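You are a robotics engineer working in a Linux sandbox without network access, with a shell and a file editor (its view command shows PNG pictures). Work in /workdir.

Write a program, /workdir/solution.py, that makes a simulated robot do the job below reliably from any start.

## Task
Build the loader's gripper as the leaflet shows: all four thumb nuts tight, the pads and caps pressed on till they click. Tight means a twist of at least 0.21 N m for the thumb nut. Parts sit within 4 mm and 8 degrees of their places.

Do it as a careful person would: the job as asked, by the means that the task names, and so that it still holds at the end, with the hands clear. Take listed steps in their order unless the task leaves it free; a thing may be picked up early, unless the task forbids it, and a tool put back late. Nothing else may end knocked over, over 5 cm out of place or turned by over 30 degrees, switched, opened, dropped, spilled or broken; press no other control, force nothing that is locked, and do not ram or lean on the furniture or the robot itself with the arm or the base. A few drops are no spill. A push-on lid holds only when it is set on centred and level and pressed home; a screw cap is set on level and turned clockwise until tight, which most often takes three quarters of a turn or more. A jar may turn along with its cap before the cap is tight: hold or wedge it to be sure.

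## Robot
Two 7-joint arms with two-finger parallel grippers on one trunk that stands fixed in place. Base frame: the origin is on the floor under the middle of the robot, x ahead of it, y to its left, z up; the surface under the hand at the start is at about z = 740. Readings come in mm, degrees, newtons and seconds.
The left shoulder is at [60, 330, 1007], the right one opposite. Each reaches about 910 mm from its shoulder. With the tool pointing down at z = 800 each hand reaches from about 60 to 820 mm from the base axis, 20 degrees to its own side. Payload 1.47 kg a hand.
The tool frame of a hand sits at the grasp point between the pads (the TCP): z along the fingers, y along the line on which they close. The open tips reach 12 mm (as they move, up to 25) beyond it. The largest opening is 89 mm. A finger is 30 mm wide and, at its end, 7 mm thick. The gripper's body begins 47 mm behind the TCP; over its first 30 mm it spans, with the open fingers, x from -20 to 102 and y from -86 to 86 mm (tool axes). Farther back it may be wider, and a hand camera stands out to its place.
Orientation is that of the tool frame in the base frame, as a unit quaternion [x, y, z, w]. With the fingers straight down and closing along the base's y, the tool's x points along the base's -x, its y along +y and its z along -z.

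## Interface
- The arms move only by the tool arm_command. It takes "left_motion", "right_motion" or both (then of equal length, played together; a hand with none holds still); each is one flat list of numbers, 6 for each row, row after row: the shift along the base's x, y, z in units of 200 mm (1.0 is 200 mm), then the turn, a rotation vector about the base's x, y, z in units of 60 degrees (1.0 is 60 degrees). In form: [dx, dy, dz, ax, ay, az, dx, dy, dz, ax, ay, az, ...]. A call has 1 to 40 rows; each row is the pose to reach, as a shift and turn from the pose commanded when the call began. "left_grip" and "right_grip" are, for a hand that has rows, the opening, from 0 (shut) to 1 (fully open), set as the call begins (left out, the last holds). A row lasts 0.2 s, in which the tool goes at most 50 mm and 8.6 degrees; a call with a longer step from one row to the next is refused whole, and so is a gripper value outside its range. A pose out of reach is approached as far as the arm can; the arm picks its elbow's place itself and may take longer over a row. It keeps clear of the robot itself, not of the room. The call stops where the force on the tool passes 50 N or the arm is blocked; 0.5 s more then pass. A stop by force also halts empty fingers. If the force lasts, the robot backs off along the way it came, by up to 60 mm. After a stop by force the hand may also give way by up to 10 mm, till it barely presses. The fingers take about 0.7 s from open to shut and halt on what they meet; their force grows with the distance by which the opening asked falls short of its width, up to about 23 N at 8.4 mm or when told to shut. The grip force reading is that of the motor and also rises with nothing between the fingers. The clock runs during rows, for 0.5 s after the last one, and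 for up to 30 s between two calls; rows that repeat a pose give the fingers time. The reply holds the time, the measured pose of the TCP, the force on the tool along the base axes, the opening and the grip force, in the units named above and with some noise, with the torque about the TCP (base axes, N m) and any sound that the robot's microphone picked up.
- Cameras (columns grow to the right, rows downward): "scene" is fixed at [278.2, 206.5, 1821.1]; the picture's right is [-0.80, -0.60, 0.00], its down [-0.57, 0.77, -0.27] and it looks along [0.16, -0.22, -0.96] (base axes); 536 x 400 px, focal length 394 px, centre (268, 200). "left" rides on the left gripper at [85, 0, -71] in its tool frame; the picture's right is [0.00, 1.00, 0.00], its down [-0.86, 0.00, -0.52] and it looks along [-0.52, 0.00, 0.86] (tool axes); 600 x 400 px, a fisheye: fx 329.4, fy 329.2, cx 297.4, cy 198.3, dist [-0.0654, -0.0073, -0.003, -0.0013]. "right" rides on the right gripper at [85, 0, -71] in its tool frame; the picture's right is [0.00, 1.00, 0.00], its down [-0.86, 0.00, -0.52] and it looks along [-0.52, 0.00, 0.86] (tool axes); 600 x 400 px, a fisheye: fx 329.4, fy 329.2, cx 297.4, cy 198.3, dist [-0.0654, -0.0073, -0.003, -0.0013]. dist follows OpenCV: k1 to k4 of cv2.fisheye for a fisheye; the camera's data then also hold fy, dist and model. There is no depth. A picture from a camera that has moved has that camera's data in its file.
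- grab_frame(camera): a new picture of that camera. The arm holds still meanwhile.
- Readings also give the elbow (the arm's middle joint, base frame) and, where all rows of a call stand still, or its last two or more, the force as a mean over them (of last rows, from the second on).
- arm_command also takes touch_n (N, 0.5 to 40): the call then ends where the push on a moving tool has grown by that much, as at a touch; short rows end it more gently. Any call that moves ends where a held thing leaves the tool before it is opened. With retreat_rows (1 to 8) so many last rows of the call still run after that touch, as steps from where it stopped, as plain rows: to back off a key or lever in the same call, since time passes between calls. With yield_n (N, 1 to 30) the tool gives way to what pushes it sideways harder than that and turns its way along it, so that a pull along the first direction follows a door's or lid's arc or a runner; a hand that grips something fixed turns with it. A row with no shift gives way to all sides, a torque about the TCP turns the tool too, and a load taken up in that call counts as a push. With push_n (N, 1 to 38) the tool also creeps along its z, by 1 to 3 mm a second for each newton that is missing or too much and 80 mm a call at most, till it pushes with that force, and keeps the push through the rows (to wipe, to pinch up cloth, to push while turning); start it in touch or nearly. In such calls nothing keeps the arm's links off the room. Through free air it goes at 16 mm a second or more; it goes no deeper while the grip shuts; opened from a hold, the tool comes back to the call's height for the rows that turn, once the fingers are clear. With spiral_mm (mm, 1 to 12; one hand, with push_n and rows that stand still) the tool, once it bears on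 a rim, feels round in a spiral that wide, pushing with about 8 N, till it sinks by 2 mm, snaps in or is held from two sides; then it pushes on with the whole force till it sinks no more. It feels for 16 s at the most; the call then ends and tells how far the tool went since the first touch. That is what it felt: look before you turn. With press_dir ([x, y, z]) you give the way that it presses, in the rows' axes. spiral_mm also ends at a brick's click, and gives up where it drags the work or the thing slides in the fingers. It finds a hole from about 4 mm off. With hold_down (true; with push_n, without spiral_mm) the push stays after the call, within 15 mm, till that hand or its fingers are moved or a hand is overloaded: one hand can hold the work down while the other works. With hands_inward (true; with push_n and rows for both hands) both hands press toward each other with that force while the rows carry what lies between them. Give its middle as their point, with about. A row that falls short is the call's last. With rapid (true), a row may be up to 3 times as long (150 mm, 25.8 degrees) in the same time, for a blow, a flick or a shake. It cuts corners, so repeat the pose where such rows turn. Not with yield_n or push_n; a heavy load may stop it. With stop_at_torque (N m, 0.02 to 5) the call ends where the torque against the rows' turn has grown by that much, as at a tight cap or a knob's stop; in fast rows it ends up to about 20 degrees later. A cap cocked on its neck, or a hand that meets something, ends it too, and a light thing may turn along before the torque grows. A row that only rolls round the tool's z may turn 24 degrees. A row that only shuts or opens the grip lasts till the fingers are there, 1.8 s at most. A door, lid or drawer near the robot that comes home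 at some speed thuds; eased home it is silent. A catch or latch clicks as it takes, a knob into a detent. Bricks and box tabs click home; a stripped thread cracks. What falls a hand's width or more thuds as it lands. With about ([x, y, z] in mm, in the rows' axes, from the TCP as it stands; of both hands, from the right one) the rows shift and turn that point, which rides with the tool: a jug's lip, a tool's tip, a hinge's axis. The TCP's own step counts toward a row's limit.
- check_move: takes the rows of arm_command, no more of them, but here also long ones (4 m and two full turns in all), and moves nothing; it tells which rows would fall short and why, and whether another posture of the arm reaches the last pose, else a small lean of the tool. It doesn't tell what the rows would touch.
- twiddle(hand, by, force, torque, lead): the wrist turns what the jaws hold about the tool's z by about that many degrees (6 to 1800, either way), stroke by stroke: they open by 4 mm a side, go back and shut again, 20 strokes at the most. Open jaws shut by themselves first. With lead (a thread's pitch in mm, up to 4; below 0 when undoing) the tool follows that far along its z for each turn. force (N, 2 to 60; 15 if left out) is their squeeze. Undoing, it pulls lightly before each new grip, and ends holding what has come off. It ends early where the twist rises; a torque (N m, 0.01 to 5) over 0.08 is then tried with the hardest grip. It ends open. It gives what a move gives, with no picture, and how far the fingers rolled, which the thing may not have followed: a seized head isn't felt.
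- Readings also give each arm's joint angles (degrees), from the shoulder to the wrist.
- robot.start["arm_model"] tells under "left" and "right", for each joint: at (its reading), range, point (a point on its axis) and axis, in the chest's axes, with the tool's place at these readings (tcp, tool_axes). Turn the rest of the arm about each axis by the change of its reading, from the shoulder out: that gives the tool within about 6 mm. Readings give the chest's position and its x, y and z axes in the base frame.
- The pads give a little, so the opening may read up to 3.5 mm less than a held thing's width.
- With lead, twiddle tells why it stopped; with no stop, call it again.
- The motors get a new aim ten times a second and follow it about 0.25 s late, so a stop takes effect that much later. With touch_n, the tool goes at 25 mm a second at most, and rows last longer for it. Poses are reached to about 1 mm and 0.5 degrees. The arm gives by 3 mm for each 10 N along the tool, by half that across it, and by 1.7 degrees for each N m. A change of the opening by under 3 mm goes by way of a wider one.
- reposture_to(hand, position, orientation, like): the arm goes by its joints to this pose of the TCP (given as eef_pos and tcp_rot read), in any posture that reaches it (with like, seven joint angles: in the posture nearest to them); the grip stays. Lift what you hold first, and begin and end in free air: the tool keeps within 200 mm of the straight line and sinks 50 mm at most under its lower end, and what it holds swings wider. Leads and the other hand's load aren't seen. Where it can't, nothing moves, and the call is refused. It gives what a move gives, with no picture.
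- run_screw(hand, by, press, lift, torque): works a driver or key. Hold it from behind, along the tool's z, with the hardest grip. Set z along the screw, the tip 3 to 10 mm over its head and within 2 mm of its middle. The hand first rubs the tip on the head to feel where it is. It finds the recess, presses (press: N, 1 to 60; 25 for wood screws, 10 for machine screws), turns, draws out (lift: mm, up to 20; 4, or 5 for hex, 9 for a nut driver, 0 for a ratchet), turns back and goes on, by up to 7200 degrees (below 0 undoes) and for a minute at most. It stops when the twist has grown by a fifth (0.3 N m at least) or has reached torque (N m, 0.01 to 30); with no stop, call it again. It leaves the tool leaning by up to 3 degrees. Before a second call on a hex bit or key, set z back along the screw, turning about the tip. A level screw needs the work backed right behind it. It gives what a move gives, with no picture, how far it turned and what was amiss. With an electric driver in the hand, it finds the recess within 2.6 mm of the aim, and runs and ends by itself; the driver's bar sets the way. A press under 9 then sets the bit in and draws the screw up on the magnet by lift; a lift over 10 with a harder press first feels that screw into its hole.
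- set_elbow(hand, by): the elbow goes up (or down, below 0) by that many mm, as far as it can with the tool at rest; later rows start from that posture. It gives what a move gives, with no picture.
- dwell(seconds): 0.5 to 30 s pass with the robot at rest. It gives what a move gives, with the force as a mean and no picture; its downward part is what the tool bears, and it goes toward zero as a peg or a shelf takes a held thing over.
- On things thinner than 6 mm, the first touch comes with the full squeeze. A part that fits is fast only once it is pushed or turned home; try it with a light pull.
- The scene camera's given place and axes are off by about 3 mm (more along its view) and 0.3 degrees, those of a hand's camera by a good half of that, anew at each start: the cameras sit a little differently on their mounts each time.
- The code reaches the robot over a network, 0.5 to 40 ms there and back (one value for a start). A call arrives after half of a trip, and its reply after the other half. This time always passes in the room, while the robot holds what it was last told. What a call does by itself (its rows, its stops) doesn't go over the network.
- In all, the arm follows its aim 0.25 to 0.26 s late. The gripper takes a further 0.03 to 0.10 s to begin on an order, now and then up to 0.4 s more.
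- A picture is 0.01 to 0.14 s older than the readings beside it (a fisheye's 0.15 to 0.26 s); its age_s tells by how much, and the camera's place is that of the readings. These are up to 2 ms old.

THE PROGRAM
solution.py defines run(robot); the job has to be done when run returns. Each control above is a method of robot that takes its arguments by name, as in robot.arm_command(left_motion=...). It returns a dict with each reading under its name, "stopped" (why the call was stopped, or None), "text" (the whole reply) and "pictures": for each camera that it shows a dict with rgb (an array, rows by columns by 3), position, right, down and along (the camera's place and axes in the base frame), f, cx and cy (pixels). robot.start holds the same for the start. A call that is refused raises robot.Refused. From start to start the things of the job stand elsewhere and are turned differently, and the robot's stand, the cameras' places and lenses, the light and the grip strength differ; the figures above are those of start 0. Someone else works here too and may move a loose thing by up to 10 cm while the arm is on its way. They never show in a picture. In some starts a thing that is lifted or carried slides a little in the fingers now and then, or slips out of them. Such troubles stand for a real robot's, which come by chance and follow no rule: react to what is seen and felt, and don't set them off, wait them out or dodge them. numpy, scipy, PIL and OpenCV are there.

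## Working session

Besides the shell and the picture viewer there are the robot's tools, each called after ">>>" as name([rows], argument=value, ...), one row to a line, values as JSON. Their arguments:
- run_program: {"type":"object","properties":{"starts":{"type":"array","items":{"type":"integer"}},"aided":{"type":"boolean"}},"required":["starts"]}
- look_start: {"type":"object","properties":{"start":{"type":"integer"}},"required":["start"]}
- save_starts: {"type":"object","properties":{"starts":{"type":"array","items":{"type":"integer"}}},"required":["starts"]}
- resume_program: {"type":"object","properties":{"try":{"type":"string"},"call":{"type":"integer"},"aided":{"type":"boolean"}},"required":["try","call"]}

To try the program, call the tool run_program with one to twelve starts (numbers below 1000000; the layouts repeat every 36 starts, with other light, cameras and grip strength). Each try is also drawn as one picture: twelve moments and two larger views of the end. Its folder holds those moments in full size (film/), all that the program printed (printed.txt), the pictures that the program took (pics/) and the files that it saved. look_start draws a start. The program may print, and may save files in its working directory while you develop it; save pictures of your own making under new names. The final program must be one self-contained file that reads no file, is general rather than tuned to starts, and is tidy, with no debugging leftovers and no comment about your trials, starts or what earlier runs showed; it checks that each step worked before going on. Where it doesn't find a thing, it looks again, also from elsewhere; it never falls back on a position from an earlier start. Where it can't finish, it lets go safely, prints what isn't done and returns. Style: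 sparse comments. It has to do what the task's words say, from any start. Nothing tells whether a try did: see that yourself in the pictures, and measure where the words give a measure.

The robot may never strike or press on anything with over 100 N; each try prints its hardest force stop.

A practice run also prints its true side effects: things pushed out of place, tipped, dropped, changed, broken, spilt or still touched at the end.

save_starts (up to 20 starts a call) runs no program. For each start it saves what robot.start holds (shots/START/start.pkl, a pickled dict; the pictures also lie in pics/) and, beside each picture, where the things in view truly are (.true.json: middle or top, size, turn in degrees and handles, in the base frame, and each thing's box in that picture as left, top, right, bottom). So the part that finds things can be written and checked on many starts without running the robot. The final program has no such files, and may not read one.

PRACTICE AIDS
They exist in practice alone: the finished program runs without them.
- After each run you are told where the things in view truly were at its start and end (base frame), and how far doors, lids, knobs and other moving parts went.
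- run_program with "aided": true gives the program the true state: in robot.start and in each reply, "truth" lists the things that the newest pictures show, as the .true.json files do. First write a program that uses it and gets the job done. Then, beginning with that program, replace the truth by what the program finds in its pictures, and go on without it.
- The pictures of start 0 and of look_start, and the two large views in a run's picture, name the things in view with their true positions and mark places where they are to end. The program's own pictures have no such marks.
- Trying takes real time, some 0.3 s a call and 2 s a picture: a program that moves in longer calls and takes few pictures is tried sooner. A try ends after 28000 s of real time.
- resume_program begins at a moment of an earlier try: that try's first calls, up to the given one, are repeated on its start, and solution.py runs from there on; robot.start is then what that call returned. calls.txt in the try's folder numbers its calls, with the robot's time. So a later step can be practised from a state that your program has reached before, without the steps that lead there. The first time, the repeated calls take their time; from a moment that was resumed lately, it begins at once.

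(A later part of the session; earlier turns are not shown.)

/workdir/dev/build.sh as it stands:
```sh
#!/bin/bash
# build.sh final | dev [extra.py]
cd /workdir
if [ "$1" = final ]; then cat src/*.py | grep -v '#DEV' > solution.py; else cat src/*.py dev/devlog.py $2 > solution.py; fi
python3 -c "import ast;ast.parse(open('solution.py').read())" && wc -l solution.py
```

```bash
cd /workdir; cat src/h_hand.py src/i_mover.py
```

```text
# ---------------------------------------------------------------- arms

LIMB = 44.0


class Hand:
    def __init__(self, robot, readings, name):
        self.robot, self.readings, self.name = robot, readings, name
        self.side = 1 if name == "left" else -1
        model, chest = robot.start["arm_model"][name], np.array(robot.start["chest position"])
        self.at, self.limits = np.array(model["at"]), np.array(model["range"])
        self.points, self.axes = np.array(model["point"]) + chest, unit(np.array(model["axis"]))
        self.rest = pose(np.array(model["tcp"]) + chest, self.tool()[:3, :3])
        self.shoulder = self.points[0]
        self.span = np.linalg.norm(np.diff(self.points[[1, 3, 5]], axis=0), axis=1).sum()
        wrist = apply(inverse(self.rest), self.points[5])
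        self.wrist_back, self.wrist_aside = -wrist[2], np.hypot(*wrist[:2])
        self.home, self.fix = aimed(300, 330 * self.side, 1060, 180), np.zeros(6)
        self.table = table_colour(View(robot.start["pictures"][name], self.fix))
        self.load = self.hold = self.width = None
        self.snapped = False
        self.aim, self.parked = self.tool(), False

    def read(self, what):
        return self.readings[f"{self.name}_{what}"]

    def tool(self):
        return pose(self.read("eef_pos"), Rotation.from_quat(self.read("tcp_rot")).as_matrix())

    def opening(self):
        return float(self.read("gripper_width"))

    def angles(self):
        return np.array(self.read("joint angles"), float)

    def thing(self):
        return hand_solids(self.opening()) + [CAMERA_BODY], self.tool()

    def skin(self):
        points = hand_skin(round(self.opening()))
        return np.vstack([points, apply(self.hold, skin(self.load.solids))]) if self.load else points

    def forward(self, q):
        R, t, points, axes = np.eye(3), np.zeros(3), [], []
        for point, axis, angle in zip(self.points, self.axes, q - self.at):
            points.append(R @ point + t)
            axes.append(R @ axis)
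            Q = turn(axis * angle)
            t, R = t + R @ (point - Q @ point), R @ Q
        return pose(t, R) @ self.rest, np.array(points), np.array(axes)

    def outward(self, p):
        return unit((p[:3] - self.shoulder) * [1, 1, 0])

    def slack(self, T):
        """How much longer the arm is than this pose needs."""
        z = T[:3, 2]
        neck = T[:3, 3] - self.wrist_back * z
        out = self.outward(neck)
        return self.span - np.linalg.norm(neck - self.wrist_aside * unit(out - (out @ z) * z) - self.shoulder)

    def limbs(self, q):
        """Centres of balls of radius LIMB round elbow, forearm and wrist, which stand out to the arm's own side."""
        _, points, axes = self.forward(q)
        elbow, wrist = points[3] + 85 * self.side * axes[3], points[5] + 60 * self.side * axes[5]
        return np.array([elbow, (elbow + wrist) / 2, wrist, points[5]])

    def refine(self, T, q):
        """The posture near q, with the same third joint, that gives this pose; or None."""
        q, free = np.array(q, float), [0, 1, 3, 4, 5, 6]
        for _ in range(40):
            M, points, axes = self.forward(q)
            error = np.r_[T[:3, 3] - M[:3, 3], 300 * cv2.Rodrigues(T[:3, :3] @ M[:3, :3].T)[0].ravel()]
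            if np.linalg.norm(error) < 0.1:
                return q
            J = np.hstack([np.cross(axes, M[:3, 3] - points), 300 * axes]).T[:, free]
            q[free] += np.clip(np.degrees(np.linalg.solve(J.T @ J + 25 * np.eye(6), J.T @ error)), -20, 20)
        return None

    def joints(self, T, tuck=0.0, margin=3.0):
        """The posture that gives this pose with the elbow straight up, or tucked in by an angle; or None."""
        if self.slack(T) < -3:
            return None
        swing = -self.side * heading(T[:3, 3] - self.shoulder)
        q = self.refine(T, [swing - tuck, 15, tuck, 100, 0, 55, wrap(swing + self.side * heading(-T[:3, 0]) - 180)])
        if q is not None:
            q[6] = wrap(q[6])
            if self.within(q, margin):
                return q
        return None

    def within(self, q, margin):
        return ((q > self.limits[:, 0] + margin) & (q < self.limits[:, 1] - margin)).all()

    def follow(self, way, q):
        """The postures along a chain of poses; none if the wrist would pass its dead point or a joint its limit."""
        qs = []
        for T in way:
            q = self.refine(T, q)
            if q is None or abs(q[5]) < 8 or not self.within(q, 0):
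                return []
            qs.append(q)
        return qs

    def between(self, a, b, step=3.0):
        return np.linspace(a, b, int(np.abs(b - a).max() / step) + 2)

    def leaned(self, T, slack=4.0, pivot=None):
        """T, with the tool leaning outward no more than the arm's reach demands."""
        pivot = T[:3, 3] if pivot is None else pivot
        axis = np.cross(self.outward(T[:3, 3]), UP)
        for angle in np.arange(0, 50, 0.5):
            M = moved(T, np.r_[0, 0, 0, axis * angle], pivot)
            if self.slack(M) >= slack:
                break
        return M

    def call(self, control, aim, /, **arguments):
        """`aim` is the pose that the call commands; moves scatter about it, so later ones start from it."""
        try:
            reply = getattr(self.robot, control)(**arguments)
        except self.robot.Refused as refusal:
            raise Refusal(f"{control} was refused: {refusal}") from None
        self.readings.update(reply)
        if aim is None or reply["stopped"] or np.linalg.norm(aim[:3, 3] - self.read("eef_pos")) > 8:
            self.resync()
        else:
            self.aim = aim
        log_call(self, control, arguments, reply)  #DEV
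        self.snapped |= "snap" in str(reply.get("heard"))
        if self.load and self.opening() < self.width - 5:
            part, self.load = self.load, None
            raise Dropped(f"the {part.kind} slipped out")
        return reply

    def resync(self):
        now = self.tool()
        self.aim = now if angle_between(self.aim, now) > 0.7 else pose(now[:3, 3], self.aim[:3, :3])

    def rows(self, rows, opening=None, **options):
        rows = np.array(rows, float)
        if opening is not None:
            options[f"{self.name}_grip"] = float(np.clip(opening / 89, 0, 1))
        options[f"{self.name}_motion"] = (rows / [200, 200, 200, 60, 60, 60]).ravel().tolist()
        aim = None if "push_n" in options else moved(self.aim, rows[-1], self.aim[:3, 3])
        return self.call("arm_command", aim, **options)

    def by(self, shift, spin=(0, 0, 0), step=30.0, **options):
        """A straight move from the commanded pose; it ends early at a stop."""
        whole = np.r_[shift, spin].astype(float)
        n = int(np.ceil(max(np.linalg.norm(shift) / step, np.linalg.norm(spin) / 8, 1)))
        for done in range(0, n, 40):
            reply = self.rows(np.outer(np.arange(1, min(n - done, 40) + 1) / n, whole), **options)
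            if reply["stopped"]:
                break
        return reply

    def line(self, T, **options):
        return self.by(*np.split(offset(self.aim, T), 2), **options)

    def grip(self, opening):
        return self.rows(np.zeros((1, 6)), opening)

    def swing(self, q):
        T = self.forward(q)[0]
        try:
            self.unhindered(self.call("reposture_to", T, hand=self.name, position=T[:3, 3].tolist(),
                                      orientation=Rotation.from_matrix(T[:3, :3]).as_quat().tolist(), like=q.tolist()))
        except Refusal:
            note('REFUSED', self.angles(), q)  #DEV
            self.glide([self.aim] + [self.forward(step)[0] for step in self.between(self.angles(), q)[1:]])

    def glide(self, way):
        """Follow a chain of close poses at an easy pace."""
        steps = [max(np.linalg.norm(B[:3, 3] - A[:3, 3]) / 28, angle_between(A, B) / 7) for A, B in zip(way, way[1:])]
        along = np.r_[0, np.cumsum(np.add(steps, 1e-6))]
        marks = np.interp(np.linspace(0, along[-1], int(along[-1]) + 2)[1:], along, np.arange(len(way)))
        way = [moved(way[i], offset(way[i], way[i + 1]) * (mark - i), way[i][:3, 3])
               for mark, i in zip(marks, np.minimum(marks.astype(int), len(way) - 2))]
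        for done in range(0, len(way), 22):
            self.unhindered(self.rows([offset(self.aim, T) for T in way[done:done + 22]]))

    def unhindered(self, reply):
        if reply["stopped"]:
            raise Trouble(f"the {self.name} arm was stopped on its way")

    def view_of(self, picture):
        view = View(picture, self.fix)
        view.name, view.table, view.tool = self.name, self.table, view.given @ inverse(CAMERA)
        view.covers = [(hand_solids(self.opening()), view.tool)]
        return view

    def look(self):
        time.sleep(0.5)
        reply = self.robot.grab_frame(camera=self.name)
        view = self.view_of(reply["pictures"][self.name])
        log_view(view, reply)  #DEV
        return view


@lru_cache(None)
def hand_skin(opening):
    return skin(hand_solids(opening) + [CAMERA_BODY])


# ---------------------------------------------------------------- moving about

def upward(T):
    """The steepest way up on which the jaws slide off what is between them."""
    return unit(UP - T[2, 1] * T[:3, 1])


class Mover:
    def __init__(self, robot):
        self.robot, self.readings = robot, dict(robot.start)
        self.hands = [Hand(robot, self.readings, name) for name in ("left", "right")]
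        self.bench = None

    def other(self, hand):
        return self.hands[hand is self.hands[0]]

    def elbow_room(self, hand, q):
        balls = hand.limbs(q)
        return min(gap(balls, self.bench.upright() + self.bench.built(), 80), balls[:, 2].min() - TABLE - 45) - LIMB

    def posture(self, hand, poses, margin=3.0):
        """Joint angles for the first pose, with the elbow tucked in as far as any of them demands; or None."""
        for tuck in (0, 25, -25, 50, -50):
            qs = [hand.joints(T, tuck, margin) for T in poses]
            if not tuck and any(q is None for q in qs):
                break
            if all(q is not None and self.elbow_room(hand, q) > 0 for q in qs):
                return qs[0]
        return None

    def lowest(self, hand, T, relief, least):
        """The height from which hand and load clear everything, at this place and in this attitude."""
        X = hand.skin()
        for most in (150, np.inf):
            T = raised(T, min(most, relief.lift(apply(hand.leaned(T), X), least)))
        return T[2, 3]

    def route(self, hand, goal):
        """Postures to swing through: the lowest way on which hand and arm stay clear."""
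        relief, X, now = Relief(self.bench.obstacles(hand.load)), hand.skin(), hand.angles()
        other, room = [self.other(hand).thing()], min(0, self.elbow_room(hand, now) - 1)
        ends = hand.aim, self.off_walls(goal, X)
        heights = [max(T[2, 3], self.lowest(hand, T, relief, 48) + 3) for T in ends]

        def free(q):
            P = apply(hand.forward(q)[0], X)
            return relief.lift(P, 48) < 4 and self.elbow_room(hand, q) > room and gap(P, other, 10) >= 10

        for detour in (None, "in front", "elbow in"):
            for floor in np.arange(min(heights), max(1130, min(heights) + 1), 20):
                first, last = (hand.leaned(raised(T, max(z, floor) - T[2, 3])) for T, z in zip(ends, heights))
                a, b = hand.refine(first, now), self.posture(hand, [last, hand.leaned(goal)], 1)
                if b is None:
                    break
                qs = [now if a is None else a, b]
                if detour == "in front":
                    via = hand.joints(aimed(420, 200 * hand.side, floor, 180))
                    qs[1:1] = [np.r_[via[:6], q[6]] for q in qs]
                if detour == "elbow in":
                    qs[1:1] = [hand.refine(T, q + np.array([-1, 0, 1, 0, 0, 0, 0]) * (40 - q[2])) for T, q in zip((first, last), qs)]
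                if all(q is not None for q in qs) and all(free(q) for a, b in zip(qs, qs[1:]) for q in hand.between(a, b)[1:]):
                    return first, qs
        raise NoWay(f"the {hand.name} arm has no free way")

    def swing_over(self, hand, goal):
        first, qs = self.route(hand, goal)
        if first[2, 3] > hand.aim[2, 3] + 3:
            hand.unhindered(hand.line(first))
        for a, b in zip(qs, qs[1:]):
            for q in np.linspace(a, b, int(abs(b[0] - a[0]) / 65) + 2)[1:]:
                hand.swing(q)

    def carry(self, hand, goal):
        """Take the load over the goal, gently and no higher than need be; False if the arm has to swing for it."""
        a, b = hand.angles(), self.posture(hand, [hand.leaned(T) for T in (self.off_walls(goal, hand.skin()), goal)], 1)
        if b is None or b[2] or abs(a[2]) > 12:
            return False
        relief = Relief(self.bench.obstacles(hand.load), 12 + hand.load.doubt)
        # The wrist turns first: rows that turn it far would draw the elbow outward.
        turned = np.r_[a[:6], b[6]] if abs(b[6] - a[6]) > 30 else a
        qs = hand.between(turned, b, 0.7)
        way = [hand.forward(q)[0] for q in qs]
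        z = np.array([self.lowest(hand, T, relief, 22 + hand.load.doubt) for T in way])
        z[0] = max(hand.aim[2, 3], *(self.lowest(hand, hand.forward(q)[0], relief, 22) for q in hand.between(a, turned)))
        z[-1] = max(z[-1], goal[2, 3])
        along = np.r_[0, np.cumsum([apart(A[:3, 3], B[:3, 3]) + angle_between(A, B) for A, B in zip(way, way[1:])])]
        z = (z - np.maximum(np.abs(along - along[:, None]) - 15, 0)).max(1)
        way = [hand.leaned(raised(T, height - T[2, 3]), 3) for T, height in zip(way, z)]
        qs = hand.follow(way[::3] + way[-1:], turned)
        if z.max() > 1000 or min((self.elbow_room(hand, q) for q in qs), default=-1) < 0:
            return False
        hand.unhindered(hand.line(hand.leaned(raised(hand.aim, z[0] - hand.aim[2, 3]), 3), step=20))
        if turned is not a:
            hand.swing(qs[0])
        hand.glide([hand.aim] + way[1:])
        return True

    def off_walls(self, T, X):
        """T, drawn back till these points of the tool are well clear of the side walls."""
        along = apply(inverse(self.bench.base) @ T, X)[:, 0]
        return shifted(T, self.bench.base[:3, 0] * (max(0, LEFT_WALL + 30 - along.min()) - max(0, along.max() + 30 - RIGHT_WALL)))

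    def disengage(self, hand, X, least):
        """Rise over the things on the bench and draw back from the walls, as far as these points of the tool need."""
        relief, T = Relief(self.bench.things(hand.load)), self.off_walls(hand.aim, X)
        lift = max(relief.lift(apply(M, X), least) for M in (hand.aim, T))
        if lift > 0:
            hand.unhindered(hand.line(hand.leaned(raised(hand.aim, lift + 3))))
        if apart(T[:3, 3], hand.aim[:3, 3]) > 1:
            hand.unhindered(hand.line(self.off_walls(hand.aim, X)))

    def leave_wall(self, hand):
        if gap(apply(hand.aim, hand.skin()), [(WALLS, self.bench.base)], 28) < 28:
            self.disengage(hand, hand.skin(), 22)

    def travel(self, hand, goal):
        if not self.other(hand).parked:
            self.park(self.other(hand))
        hand.parked = False
        self.leave_wall(hand)
        if not (hand.load and self.carry(hand, goal)):
            self.swing_over(hand, goal)
        if hand.aim[2, 3] > goal[2, 3] + 1 or apart(hand.aim[:3, 3], goal[:3, 3]) > 3:
            hand.unhindered(hand.line(hand.leaned(goal, 3), step=20))

    def park(self, hand):
        self.leave_wall(hand)
        self.swing_over(hand, hand.home)
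        hand.parked = True

    def spread(self, hand, opening):
        """Set the empty fingers' opening, after rising to where there is room for that."""
        if abs(hand.opening() - opening) > 2:
            self.disengage(hand, np.vstack([hand_skin(round(opening)), hand.skin()]), 48)
            hand.grip(opening)

    def viewpoint(self, hand, p, yaw, pitch=0.0, back=0.0):
        """A pose over p, clear of everything, that this hand can take at about this yaw; or None."""
        relief = Relief(self.bench.obstacles(), 24)
        for more in (0, 20, -20, 45, -45):
            T = aimed(*p, yaw + more, pitch)
            T = shifted(T, back * unit(T[:3, 0] * [1, 1, 0]))
            for inward in (0, 50, 100):
                M = shifted(T, inward * unit(np.r_[self.bench.base[:2, 3] - [150, 0] - p[:2], 0]))
                lift = max(0.0, self.lowest(hand, M, relief, 60) - M[2, 3])
                if lift < 90 and self.posture(hand, [hand.leaned(raised(M, lift))], 8) is not None:
                    return raised(M, lift)
        return None
```

```bash
cd /workdir; cat src/j_grips.py
```

```text
# ---------------------------------------------------------------- choosing grips and places

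Grip = namedtuple("Grip", "cost hand tool opening hold width")
ATTITUDES = np.array([(DOWN @ turn([0, pitch, 0]) @ turn([roll, 0, 0]))[2]
                      for pitch in range(-30, 61, 5) for roll in range(-45, 46, 15)])


def gripping(x, y, yaw, pitch, tips, width):
    """The tool pose that pinches at (x, y) with the fingers' lowest corner at height `tips`."""
    aside = np.clip(0.4 * pitch, -9, 9)
    z = tips + (15 - abs(aside)) * abs(np.sin(np.radians(pitch)))
    return aimed(x, y, z, yaw, pitch) @ pose([aside, 0, -tip_reach(width)])


@lru_cache(None)
def hand_corners(width):
    return corners_of(hand_solids(width) + hand_solids(width + 12) + [CAMERA_BODY])


def resting(part, hold, width):
    """The attitude in which a part held so is best set down: its cost, and up in the tool's frame and the fall that remains."""
    axis = hold[:3, 2] * (-1 if part.kit.reversible and hold[2, 2] > 0 else 1)
    ups = np.vstack([ATTITUDES, axis]) if axis[2] < -0.45 else ATTITUDES
    low = (apply(hold, corners_of(part.solids)) @ ups.T).min(0)
    fall = np.maximum(low - (hand_corners(round(width)) @ ups.T).min(0) + 1, 0)
    cosine = ups @ axis
    tilt = np.degrees(np.arccos(np.clip(np.abs(cosine) if part.kit.reversible else cosine, -1, 1)))
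    centre, risk = middle(part.solids[:1]), tilt / part.kit.steady
    excess = np.maximum(ups @ apply(hold, centre) - low + fall - np.hypot(part.kit.width / 2, centre[2]), 0)
    cost = np.where(risk <= 1, (4 + 2 * excess * risk) * risk, 14 + np.abs(tilt - 90) / 8) + fall * np.maximum(1, fall / 5)
    best = cost.argmin()
    return cost[best], ups[best], low[best] - fall[best]


def pinches(part):
    """Where the jaws can lie on a part: the point between them and their axis, in its frame, and the width."""
    body, up = part.solids[0], part.T[2, :3]
    height, z = body.z1 - body.z0, (body.z0 + body.z1) / 2
    if body.round_as:
        yaws = np.arange(0, 180, 15) if abs(up[2]) > 0.7 else heading(up) + np.array([90])
        ways = [((0, 0, z), turn([0, 0, yaw])[0] * [1, -1, 1], 2 * body.round_as[2]) for yaw in yaws]
        return ways + [(middle(part.solids), UP, 2 * middle(part.solids)[2])]
    ways = [((x, y, z), axis, width) for x, y, yaw in part.kit.grips[::2]
            for axis, width in ((turn([0, 0, yaw])[:, 1], part.kit.width), (UP, height))]
    return ways + [((0, 0, z), np.array([1.0, 0, 0]), np.ptp(body.outline[:, 0]))] * (part.kind == "toggle link")


def awkward_grips(part):
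    """Tilted grips on a part in any pose, as (cost of the grip itself, tool, hold, width), cheapest first."""
    body, found = part.solids[0], []
    grid = np.mgrid[-24:25, 0:1, -30:31].reshape(3, -1).T.astype(float)
    for point, axis, width in pinches(part):
        point, axis = apply(part.T, point), part.T[:3, :3] @ axis
        slope, level = np.degrees(np.arcsin(np.clip(axis[2], -1, 1))), unit(axis * [1, 1, 0])
        for roll in {0, -5, 5, -12, 12, -20, 20, round(np.clip(slope, -22, 22)), round(np.clip(slope, -40, 40))} - {-2, -1, 1, 2}:
            if abs(slope - roll) > 50 or abs(slope) > 80:
                continue
            y = level * np.cos(np.radians(roll)) + UP * np.sin(np.radians(roll))
            z = unit(UP - y[2] * y)
            frame = pose(point, np.c_[np.cross(y, z), y, z])
            settled = inverse(frame) @ moved(part.T, np.r_[0, 0, 0, turning(axis, y)], point)
            side = np.array([0, width / 2 - (0.3 if body.round_as else 2.5), 0])
            solids = part.solids if body.round_as else [body]
            patch = grid[np.maximum(*(distances(grid + s * side, [(solids, settled)], 1) for s in SIDES)) < 0]
            if not len(patch):
                continue
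            top = patch[np.abs(patch[:, 0]) <= np.abs(patch[:, 0]).min() + 4, 2].max()
            bottom = max(apply(settled, body.corners)[:, 2].min() + 1.8, top - 18)
            for slide, yaw, pitch, tips in product((0, -6, 6), (0, 180), (-30, -15, 0, 8, 15, 22, 30, 37, 45, 60),
                                                   np.linspace(min(bottom, top - 4), top - 4, 4)):
                back = inverse(gripping(slide, 0, yaw, pitch, tips, width))
                held = apply(back, patch)
                bite = np.minimum(tip_reach(width) - held[:, 2], 15 - np.abs(held[:, 0])).max()
                if bite > 3:
                    bite -= width / 2 * abs(np.sin(np.radians(slope - roll)))
                    cost = resting(part, back @ settled, width)[0] + 20 / np.clip(bite, 2, 12) + abs(slide) / 8
                    cost += abs(slope - roll) / 4 + abs(roll) / 10 + abs(pitch) / 12
                    found.append((cost, frame @ inverse(back), back @ settled, width))
    return sorted(found, key=lambda grip: grip[0])


class Planner(Mover):
    def __init__(self, robot):
        super().__init__(robot)
        self.failed = []

    def cost(self, hand, T, opening, things, lean=0.0):
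        """How awkward it is to bring the open fingers down to this pose; inf if they can't get there."""
        if hand.slack(T) < 3 - 4.5 * lean or hand.side * T[1, 3] < -240 or apart(T[:3, 3], self.other(hand).home[:3, 3]) < 200:
            return np.inf
        M, X = hand.leaned(T, 3), hand_skin(round(opening))
        P = apply(M, X)
        if P[:, 2].min() < TABLE + 0.5 or gap(P, things, 2) < 0.4 or gap(P[X[:, 2] < -20], self.bench.upright(), 16) < 16:
            return np.inf
        room = min(gap(P + upward(M) * h, things, 8) for h in (7, 20, 35))
        q = self.posture(hand, [M, hand.leaned(shifted(T, 60 * upward(T)))], 8) if room > 1.2 else None
        if q is None:
            return np.inf
        failures = sum(np.linalg.norm(F[:3, 3] - T[:3, 3]) < 10 and angle_between(F, T) < 25 for F in self.failed)
        strain = max(0, abs(q[6]) - 120) / 60 + max(0, 20 - q[5]) / 4 + max(0, 30 - hand.slack(M)) / 15 + abs(q[2]) / 10
        return 24 / room - 3 + 4 * angle_between(M, T) + strain + 12 * failures

    def opened(self, hand, T, width, things):
        """The cost of coming down to this pose with the best opening for a thing that wide, and that opening."""
        openings = [min(width + 2 * spare, 88) for spare in (8, 5, 3)]
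        return min((self.cost(hand, T, opening, things) + 16 / max(opening - width, 1), opening) for opening in openings)

    def grips(self, hand, part):
        """The ways in which this hand can take an upright part from straight above."""
        kit, things, found = part.kit, self.bench.things(part), []
        for x, y, yaw in kit.grips if tilt_of(part.T) < 1 else ():
            G = gripping(x, y, yaw, 0, kit.tips, kit.width)
            cost, opening = self.opened(hand, part.T @ G, kit.width, things)
            if cost < np.inf:
                cost += apart((x, y), kit.grips[0]) / 12 - hand.side * part.T[1, 3] / 300
                found.append(Grip(cost, hand, part.T @ G, opening, inverse(G), kit.width))
        return found

    def rescue(self, part):
        """The best grip of any kind that takes the part from where it lies to the table, or None."""
        things, outline = self.bench.things(), apply(part.T, skin(part.solids, 2))
        best = Grip(np.inf, *[None] * 5)
        for cost, T, hold, width in awkward_grips(part):
            if cost + 1 > min(best.cost, 45):
                break
            P = apply(inverse(T), outline)
            between = P[(np.abs(P[:, 0]) < 17) & (P[:, 2] < tip_reach(width) + 2), 1]
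            span = max(width, 2 * np.abs(between).max(initial=0))
            for hand in self.hands if span < 84 else ():
                more, opening = self.opened(hand, T, span, things)
                if cost + more < best.cost:
                    best = Grip(cost + more, hand, T, opening, hold, width)
        return best if best.hand else None

    def seating(self, hand, part, hold, seat):
        """The best of the part's equal poses in a seat, for a hand that holds it so: cost and pose."""
        things, opening = self.bench.things(part), part.kit.width + 8
        poses = [seat @ flat(0, 0, 0, yaw) for yaw in range(0, 360, part.kit.period or 15)]
        return min(((self.cost(hand, S @ inverse(hold), opening, things, 3), S) for S in poses), key=lambda c: c[0])

    def finishers(self, part, seat):
        """The hands and holds with which the part can well be put into its seat, and their costs."""
        kit, ways = part.kit, []
        for hand in self.hands:
            holds = [inverse(gripping(x, y, yaw, 0, kit.tips, kit.width)) for x, y, yaw in kit.grips]
            costs = [self.seating(hand, part, hold, seat)[0] for hold in (holds if kit.period else holds[:1])]
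            stretched = part.kind == "thumb nut" and hand.slack(seat @ inverse(holds[0])) < 6
            ways += [(cost + 40 * stretched, hand, hold) for cost, hold in zip(np.resize(costs, len(holds)), holds) if cost < np.inf]
        least = min((cost for cost, _, _ in ways), default=0)
        return [(cost - least, hand, hold) for cost, hand, hold in ways if cost < least + 30]

    def clearing(self, hand, finishers):
        """Where and how this hand can set its load down, so that a finisher can take it from there."""
        part, bench = hand.load, self.bench
        things, (_, up, low) = bench.things(part), resting(part, hand.hold, hand.width)
        attitude = pose([0, 0, -low], turn(turning(DOWN @ up, UP)) @ DOWN) @ hand.hold
        attitude = shifted(attitude, -apply(attitude, middle(part.solids)) * [1, 1, 0])
        outline, upright = apply(attitude, skin(part.solids, 10)), tilt_of(attitude) < 2
        size, spots = np.hypot(*outline[:, :2].T).max(), []
        for X, Y in product(range(-440, 441, 40), range(-220, 141, 30)):
            p = apply(bench.base, [X, Y, 4])
            room = gap(np.array([p, p + 26 * UP]), things, size + (60 if upright else 120)) - size
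            reach = min(hand.slack(aimed(*p, 0)), max([h.slack(aimed(*p, 0)) for _, h, _ in finishers], default=99))
            if room > 15 - 0.7 * size and reach > 0 and bench.on_table(p, 40 if upright else 85):
                spots.append((apart(p, hand.aim[:3, 3]) / 150 + abs(X) / 300 - room / 10 - min(reach, 60) / 30, X, Y))
        best = np.inf, None
        for rank, (_, X, Y) in enumerate(sorted(spots)[:60]):
            for yaw in range(0, 360, 30):
                place = bench.base @ flat(X, Y, 0, yaw)
                P, S = apply(place, outline), place @ attitude
                if gap(P, things, 20) < 20 or not bench.on_table(P, 20).all():
                    continue
                T = S @ inverse(hand.hold)
                cost = self.cost(hand, T, hand.width + 12, things) + rank / 10 + angle_between(T, hand.aim) / 90
                if cost < best[0] and upright and finishers:
                    cost += 20 * all(self.cost(h, S @ inverse(hold), part.kit.width + 16, things) > 4 for _, h, hold in finishers)
                if cost < best[0]:
                    best = cost, S
            if best[0] < 3 + rank / 5:
                break
        if best[1] is None:
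            raise Trouble(f"there is no free place for the {part.kind}")
        return best[1]

    def ease(self, part, T):
        """How well a part at this pose lies for gripping."""
        P, yaw = apply(T, skin(part.solids)), heading(T[:, 0]) + part.kit.grips[0][2]
        room = gap(P + 3 * UP, self.bench.things(part), 40) + min(gap(P, self.bench.upright(), 110), 110)
        reach = max(hand.slack(aimed(*P.mean(0), yaw, pitch)) for hand in self.hands for pitch in (-35, 0, 35))
        return room + 2 * min(reach, 25)

    def strokes(self, part):
        """Pushes that would slide and swing the part over free table: the place and way, and gain and pose at each length."""
        things, X, ease = self.bench.things(part), skin(part.solids, 3), self.ease(part, part.T)
        P, centre = apply(part.T, X), middle(part.solids[:1])
        gyration = np.mean(np.sum((X - centre) ** 2, axis=1)) / 2
        lines = [(0, 0)] + [(s * share, s) for s in SIDES for share in ((0, 0.45, 0.8) if part.kit.period else (0,))]
        for way, (share, side) in product(range(0, 360, 15), lines):
            d, T, stages = turn([0, 0, way])[:, 0], part.T, []
            aside = np.cross(P - apply(T, centre), d)[:, 2]
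            line = P[np.abs(aside - share * np.abs(aside).max()) < 3]
            contact = line[(line @ d).argmin()] if len(line) else P[0] + 4 * d
            for far in range(10, 161, 10):
                at = contact + d * (far - 10)
                glancing = share and gap((at - 4 * d)[None], [(part.solids, T)]) < 2.6
                lever = at - apply(T, centre)
                T = moved(T, np.r_[10 * d, 0, 0, np.degrees(10 * np.cross(lever, d)[2] / (gyration + lever @ lever)) * bool(share)], at)
                Q = apply(T, X[::3])
                if glancing or gap(Q + 2 * UP, things, 3) < 0.5 or not self.bench.on_table(Q, 20).all():
                    break
                stages.append((self.ease(part, T) - ease - far / 10 - 10 * (far < 20) - 5 * bool(side and not share), far, T))
            if stages:
                yield contact, d, side, stages

    def stances(self, part, contact, d, side):
        """Poses of the shut fingers a little behind a point of contact, with their inner edge on it, and that gap."""
        heights = apply(part.T, corners_of(part.solids))[:, 2]
        for pitch, yaw, tips in product((0, 15, 30, 45), (90, 270, 0, 180, 45, 135, 225, 315),
                                        np.arange(heights.min() + 2.5, heights.max() - 3, 5)[:3]):
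            T = gripping(*contact[:2], heading(d) + yaw, pitch, tips, 0)
            F = apply(T, hand_skin(0))
            F = F[F[:, 2] < heights.max()]
            aside = np.cross(F[F[:, 2] < tips + 7] - contact, d)[:, 2]
            shift = np.cross(UP, d) * np.interp(side, (-1, 1), (aside.max(), aside.min()))
            backs = np.arange(-10, 60, 2.0)
            touching = distances((F + shift - backs[:, None, None] * d).reshape(-1, 3), [part.thing()], 1).reshape(len(backs), -1).min(1) < 0
            for spare in (5, 14) if touching.any() else ():
                yield shifted(T, shift - d * (backs[touching].max() + spare)), spare

    def shove(self, part):
        """A stroke of the shut fingers that takes the part to a better place: hand, first pose, shift, the part's end pose."""
        things, best, found = self.bench.things(part), -15, None
        for contact, d, side, stages in sorted(self.strokes(part), key=lambda stroke: -max(s[0] for s in stroke[3])):
            if max(gain for gain, _, _ in stages) < best + 3:
                break
            for (T, spare), hand in product(self.stances(part, contact, d, side), self.hands):
                if max(gain for gain, _, _ in stages) < best + 3:
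                    break
                if self.cost(hand, T, 0, things + [part.thing()]) < 12:
                    for gain, far, end in stages:
                        if self.cost(hand, shifted(T, d * (far + spare)), 0, things) >= 12:
                            break
                        if gain > best + 1:
                            best, found = gain, (hand, T, d * (far + spare), end)
        if found:
            note('shove', best, heading(found[2]), np.linalg.norm(found[2]), 180 - tilt_of(found[1]), found[3][:2, 3], wrap(heading(found[3][:, 0]) - heading(part.T[:, 0])))  #DEV
        return found
```

```bash
cd /workdir; grep -n "twiddle" runs/029_start9018/printed.txt | cut -c1-420; echo; grep -n -B12 -A6 "no room" runs/029_start9018/printed.txt | cut -c1-300 | head -70
```

```text
(no output)
```

```bash
cd /workdir; wc -l /tmp/tw.txt; head -5 /tmp/tw.txt | cut -c1-300; cat dev/devlog.py; cat dev/resume.sh; cat dev/digest.sh
```

```text
728 /tmp/tw.txt
018_start1 r [615.1, 109.9, 836.4] w 41.1 j3/7 [-18.1, 162.8]  {'fingers rolled': 1000.0, 'strokes': 6}
018_start1 r [614.4, 110.1, 834.7] w 41.1 j3/7 [-15.4, 153.9]  {'fingers rolled': 890.0, 'strokes': 6}
018_start1 r [615.1, 109.9, 834.3] w 41.6 j3/7 [3.2, 34.4] TIGHT {'fingers rolled': 285.0, 'strokes': 4}
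018_start1 r [534.6, 109.7, 836.9] w 41.6 j3/7 [-12.2, 153.8]  {'fingers rolled': 940.0, 'strokes': 6}
018_start1 r [535.4, 110.0, 833.3] w 41.6 j3/7 [-1.3, 79.0]  {'fingers rolled': 1000.0, 'strokes': 7}


import pickle, os
LOG = open('log.txt', 'w')
VIEWS = []
T0 = time.time()
NCALL = [0]
def note(*a):
    print(*[np.round(x, 2).tolist() if isinstance(x, np.ndarray) else (round(x, 2) if isinstance(x, float) else x) for x in a], file=LOG, flush=True)
def log_call(hand, control, arguments, reply):
    NCALL[0] += 1
    h = hand.name
    a = {k: (np.round(np.array(v[-6:]) * [200, 200, 200, 60, 60, 60], 1).tolist(), len(v) // 6) if k.endswith('motion') else (round(v, 2) if isinstance(v, float) else v) for k, v in arguments.items() if k not in ('like', 'orientation', 'position', 'hand')}
    extra = {k: v for k, v in reply.items() if not (k.startswith(('left_', 'right_', 'chest')) or k in ('t', 'text', 'pictures', 'stopped', 'truth') or 'joints allow' in k or k.startswith('stopped'))}
    note(f'  #{NCALL[0]} t={reply.get("t")}', h[0], control[:4], a, '->', reply.get(h + '_eef_pos'), 'F', reply.get(h + '_contact_force'), 'M', reply.get(h + '_torque'), 'w', reply.get(h + '_gripper_width'), 'j3/7', [reply[h + '_joint angles'][i] for i in (2, 6)] if h + '_joint angles' in reply else '', (reply.get('stopped') or '').replace('the force on the tool changed by as much as was asked', 'TOUCH')[:200], extra or '')
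def log_view(view, reply):
    NCALL[0] += 1
    view.n = NCALL[0]
    note(f'  #{NCALL[0]} look', view.name, view.tool[:3, 3])
    VIEWS.append(dict(n=view.n, name=view.name, tool=view.tool, truth=reply.get('truth')))
    pickle.dump(VIEWS, open('views.pkl', 'wb'))
def show(view, things, tag):
    s = 2
    im = cv2.resize((255 * (view.rgb / 255.) ** .8).astype(np.uint8), None, fx=s, fy=s, interpolation=cv2.INTER_CUBIC)
    for k, (solids, T) in enumerate(things):
        P, t = view.edges(solids, T, [x for j, x in enumerate(things) if j != k])
        for p in (view.project(apply(T, P)) + .5) * s - .5: cv2.circle(im, (int(p[0] * 16), int(p[1] * 16)), 9, (0, 255, 0) if k == 0 else (255, 0, 255), -1, cv2.LINE_AA, 4)
    cv2.imwrite(f'dbg_{getattr(view, "n", 0):03d}_{tag.replace(" ", "_")}.jpg', im[:, :, ::-1])

def _part(p):
    return {k: v for k, v in vars(p).items() if k not in ('solids', 'kit')}
def _view(v):
    d = {k: x for k, x in vars(v).items() if k not in ('rgb', 'tone', 'covers')}
    d['jpg'] = cv2.imencode('.png', v.rgb)[1].tobytes()
    return d
def checkpoint(job, tag):
    b = job.bench
    state = dict(base=b.base, leaflet=b.leaflet, loose=[_part(p) for p in b.loose], fitted=[_part(p) for p in b.fitted],
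        pictures=[_view(v) for v in b.pictures], last_seen=b.last_seen,
        hands=[{k: (_part(v) if isinstance(v, Part) else v) for k, v in vars(h).items() if k not in ('robot', 'readings')} for h in job.hands],
        readings={k: v for k, v in job.readings.items() if k not in ('pictures', 'truth')}, n=NCALL[0], tag=tag)
    os.makedirs('state', exist_ok=True)
    pickle.dump(state, open(f'state/{NCALL[0]:04d}.pkl', 'wb'))
    note('==', NCALL[0], tag, 'real', time.time() - T0, 'cpu', time.process_time())
def restore(robot, state):
    def part(d):
        p = Part(d['kind'], d['T']); vars(p).update(d); return p
    def view(d):
        v = View.__new__(View); vars(v).update(d)
        v.rgb = cv2.imdecode(np.frombuffer(d['jpg'], np.uint8), 1)
        v.tone = cv2.GaussianBlur(np.sqrt(v.rgb.astype(np.float32) + 8), (0, 0), 0.7)
        v.covers = [(hand_solids(88.5), v.tool)]
        return v
    job = Job.__new__(Job); job.robot, job.readings, job.failed = robot, dict(state['readings']), []
    job.bench = b = Bench.__new__(Bench); b.base, b.leaflet = state['base'], state['leaflet']
    b.loose, b.fitted = [part(d) for d in state['loose']], [part(d) for d in state['fitted']]
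    b.pictures, b.last_seen, b.misleading = [view(d) for d in state['pictures']], state['last_seen'], []
    job.hands = []
    for d in state['hands']:
        h = Hand.__new__(Hand); vars(h).update(d); h.robot, h.readings = robot, job.readings
        if h.load: h.load = part(h.load)
        job.hands.append(h)
    NCALL[0] = state['n']
    return job
_run = run
def run(robot):
    try:
        _run(robot)
    except Exception:
        import traceback
        note(traceback.format_exc())
        raise
    finally:
        note('END real', time.time() - T0, 'cpu', time.process_time())
#!/bin/bash
# resume.sh run call extra.py : extra.py defines go(job)
cd /workdir
d=$(ls -d runs/$1*); f=$d/state/$(printf %04d $2).pkl
{ cat $3; echo; echo "import base64"; echo "STATE = pickle.loads(base64.b64decode('$(base64 -w0 $f)'))"; echo "def run(robot):"; echo "    go(restore(robot, STATE))"; } > /tmp/extra.py
dev/build.sh dev /tmp/extra.py; echo $d
#!/bin/bash
for d in /workdir/runs/$1*; do echo "--- ${d##*/} $(grep -h '^END' $d/log.txt)"; python3 - $d/log.txt <<'PY'
import sys,re
out=[]
for l in open(sys.argv[1]):
    w=l.split()
    if not w: continue
    if w[0]=='==': step=' '.join(w[1:4]); continue
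    if w[0]=='INJECT': out.append(f'\n  [{step}] INJ '+re.sub(r'\.\d+','',l[7:].strip()))
    elif w[0]=='TROUBLE': out.append('!'+l[8:48].strip().replace('the ',''))
    elif w[0]=='hunt': out.append('h')
    elif w[0]=='suspect': out.append('s')
    elif w[0]=='pose': m=re.search(r'\[(.*?)\] (\S+) (\S+) (\d+)',l); out.append('pose(%s t%.0f %s)'%(re.sub(r'\.\d+|,','',m[1]),float(m[2]),m[3]))
    elif w[0] in('shove','straighten','REFUSED','gone'): out.append(w[0]+(w[1] if w[0]=='straighten' else ''))
    elif w[0]=='clearing' : out.append('set'+str(round(float(w[4]))))
    elif w[0]=='slide': out.append('slide'+w[3])
print(' '.join(out))
PY
done
```

```bash
cd /workdir; grep -n -B16 -A6 "no room" runs/029_start9018/log.txt | cut -c1-330 | head -50; sed -n 500,508p runs/029_start9018/calls.txt | cut -c1-400
```

```text
684-  #494 t=1162.0 r repo {} -> [771.9, -254.7, 846.6] F [0.5, 0.4, 0.4] M [0.0, 0.01, 0.04] w 44.0 j3/7 [2.7, 111.8]  {'stops so far': 1}
685-  #495 look right [771.89, -254.15, 845.76]
686-pre thumb nut [772.77, -253.43, 740.0] [0.65, 0.08, 0.0] 0.0
687-over thumb nut [25, -44]
688-  #496 t=1163.7 r arm_ {'right_motion': ([0.7, 0.1, -16.0, -0.1, 0.5, 0.0], 1)} -> [771.7, -253.6, 830.1] F [0.0, -0.6, -0.3] M [0.01, 0.02, 0.01] w 44.0 j3/7 [2.5, 111.9]  {'stops so far': 1}
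689-  #497 t=1166.0 r arm_ {'touch_n': 4, 'right_motion': ([0.0, 0.0, -42.0, 0.0, -0.0, -0.0], 9)} -> [772.8, -253.3, 787.8] F [0.3, -0.1, 0.4] M [0.02, 0.02, -0.01] w 44.0 j3/7 [2.3, 111.9]  {'stops so far': 1}
690-  #498 t=1167.1 r arm_ {'right_grip': 0.0, 'right_motion': ([0.0, 0.0, 0.0, 0.0, 0.0, 0.0], 1)} -> [772.8, -253.4, 787.9] F [-0.3, 0.5, 0.8] M [0.0, 0.0, -0.05] w 28.2 j3/7 [2.3, 111.9]  {'stops so far': 1}
691-  #499 look right [772.16, -254.05, 787.58]
692-hold [-0.19, 0.07, 47.57] [0.0, 0.0, 48.07] [-0.1, -0.08, -0.05] 0.82
693-  #500 t=1168.8 r arm_ {'right_motion': ([0.0, 0.0, 21.5, 0.0, 0.0, 0.0], 2)} -> [772.7, -253.4, 810.2] F [-0.3, -0.1, 0.8] M [-0.04, 0.02, 0.01] w 28.2 j3/7 [2.2, 111.9]  {'stops so far': 1}
694-  #501 t=1170.7 r repo {} -> [772.7, -253.9, 809.7] F [-0.5, 0.0, 0.0] M [-0.01, -0.01, 0.01] w 28.2 j3/7 [4.2, 55.7]  {'stops so far': 1}
695-  #502 t=1173.3 r arm_ {'right_motion': ([-63.3, 227.9, 84.9, 0.9, -2.4, 18.2], 10)} -> [710.0, -27.2, 894.3] F [0.7, 0.8, 0.1] M [-0.03, -0.03, -0.04] w 28.2 j3/7 [6.7, 56.9]  {'stops so far': 1}
696-  #503 t=1175.9 r arm_ {'touch_n': 8, 'right_motion': ([0.8, 0.4, -22.2, -0.6, 1.4, 0.0], 14)} -> [710.4, -25.5, 877.9] F [7.3, 3.9, -1.0] M [-0.09, 0.08, -0.02] w 28.2 j3/7 [6.6, 57.2] stopped in row 10 (right hand): TOUCH; the commanded pose now lies on the row's line, as far along as the tool got {'stops so far': 1}
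697-SEAT thumb nut 8.35
698-  #504 t=1238.0 r twid {'by': 1000, 'lead': 1.25, 'torque': 0.3} -> [712.3, -24.9, 876.4] F [0.2, -0.2, 0.2] M [0.02, 0.02, -0.04] w 41.0 j3/7 [-0.6, 35.9]  {'stops so far': 1, 'fingers rolled': 887.0, 'strokes': 7}
699-  #505 t=1301.8 r twid {'by': 1000, 'lead': 1.25, 'torque': 0.3} -> [711.0, -25.1, 875.9] F [-0.4, -0.3, 0.1] M [0.0, 0.03, 0.0] w 41.7 j3/7 [32.0, -128.1]  {'stops so far': 1, 'fingers rolled': 335.0, 'strokes': 9}
700:  #506 t=1349.0 r twid {'by': 1000, 'lead': 1.25, 'torque': 0.3} -> [711.3, -24.8, 877.2] F [6.2, 2.7, -0.4] M [-0.31, 0.01, 0.01] w 27.7 j3/7 [38.2, -134.8] the arm has no room for the strokes {'stops so far': 1, 'fingers rolled': 225.0, 'strokes': 8}
701-  #507 t=1351.2 r arm_ {'right_grip': 0.41, 'right_motion': ([0.0, 0.0, 0.0, 0.0, 0.0, 0.0], 1)} -> [711.2, -24.8, 877.1] F [-0.5, -0.8, 0.4] M [0.01, -0.03, 0.0] w 36.4 j3/7 [38.1, -134.7]  {'stops so far': 1}
702-  #508 t=1352.4 r arm_ {'right_motion': ([0.2, 0.8, 40.0, 1.3, -2.7, -0.0], 3)} -> [711.2, -23.5, 917.7] F [-0.1, 0.3, -0.1] M [-0.01, 0.01, -0.02] w 36.4 j3/7 [36.4, -132.7]  {'stops so far': 1}
703-TROUBLE the thumb nut didn't come tight
704-hunt thumb nut []
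705-  #509 t=1353.5 r arm_ {'right_grip': 1.0, 'right_motion': ([0.0, 0.0, 0.0, 0.0, 0.0, 0.0], 1)} -> [711.7, -23.1, 917.6] F [-0.4, 0.7, 0.0] M [-0.04, 0.04, 0.04] w 88.7 j3/7 [36.6, -132.3]  {'stops so far': 1}
706-  #510 t=1355.4 r repo {} -> [636.2, 18.5, 905.3] F [-0.1, 0.3, -0.3] M [0.01, -0.01, 0.0] w 88.7 j3/7 [-1.0, -109.1]  {'stops so far': 1}
500 1168.8 s arm_command
501 1170.7 s reposture_to
502 1173.3 s arm_command
503 1175.9 s arm_command
504 1238.0 s twiddle
505 1301.8 s twiddle
506 1349.0 s twiddle
507 1351.2 s arm_command
508 1352.4 s arm_command
```

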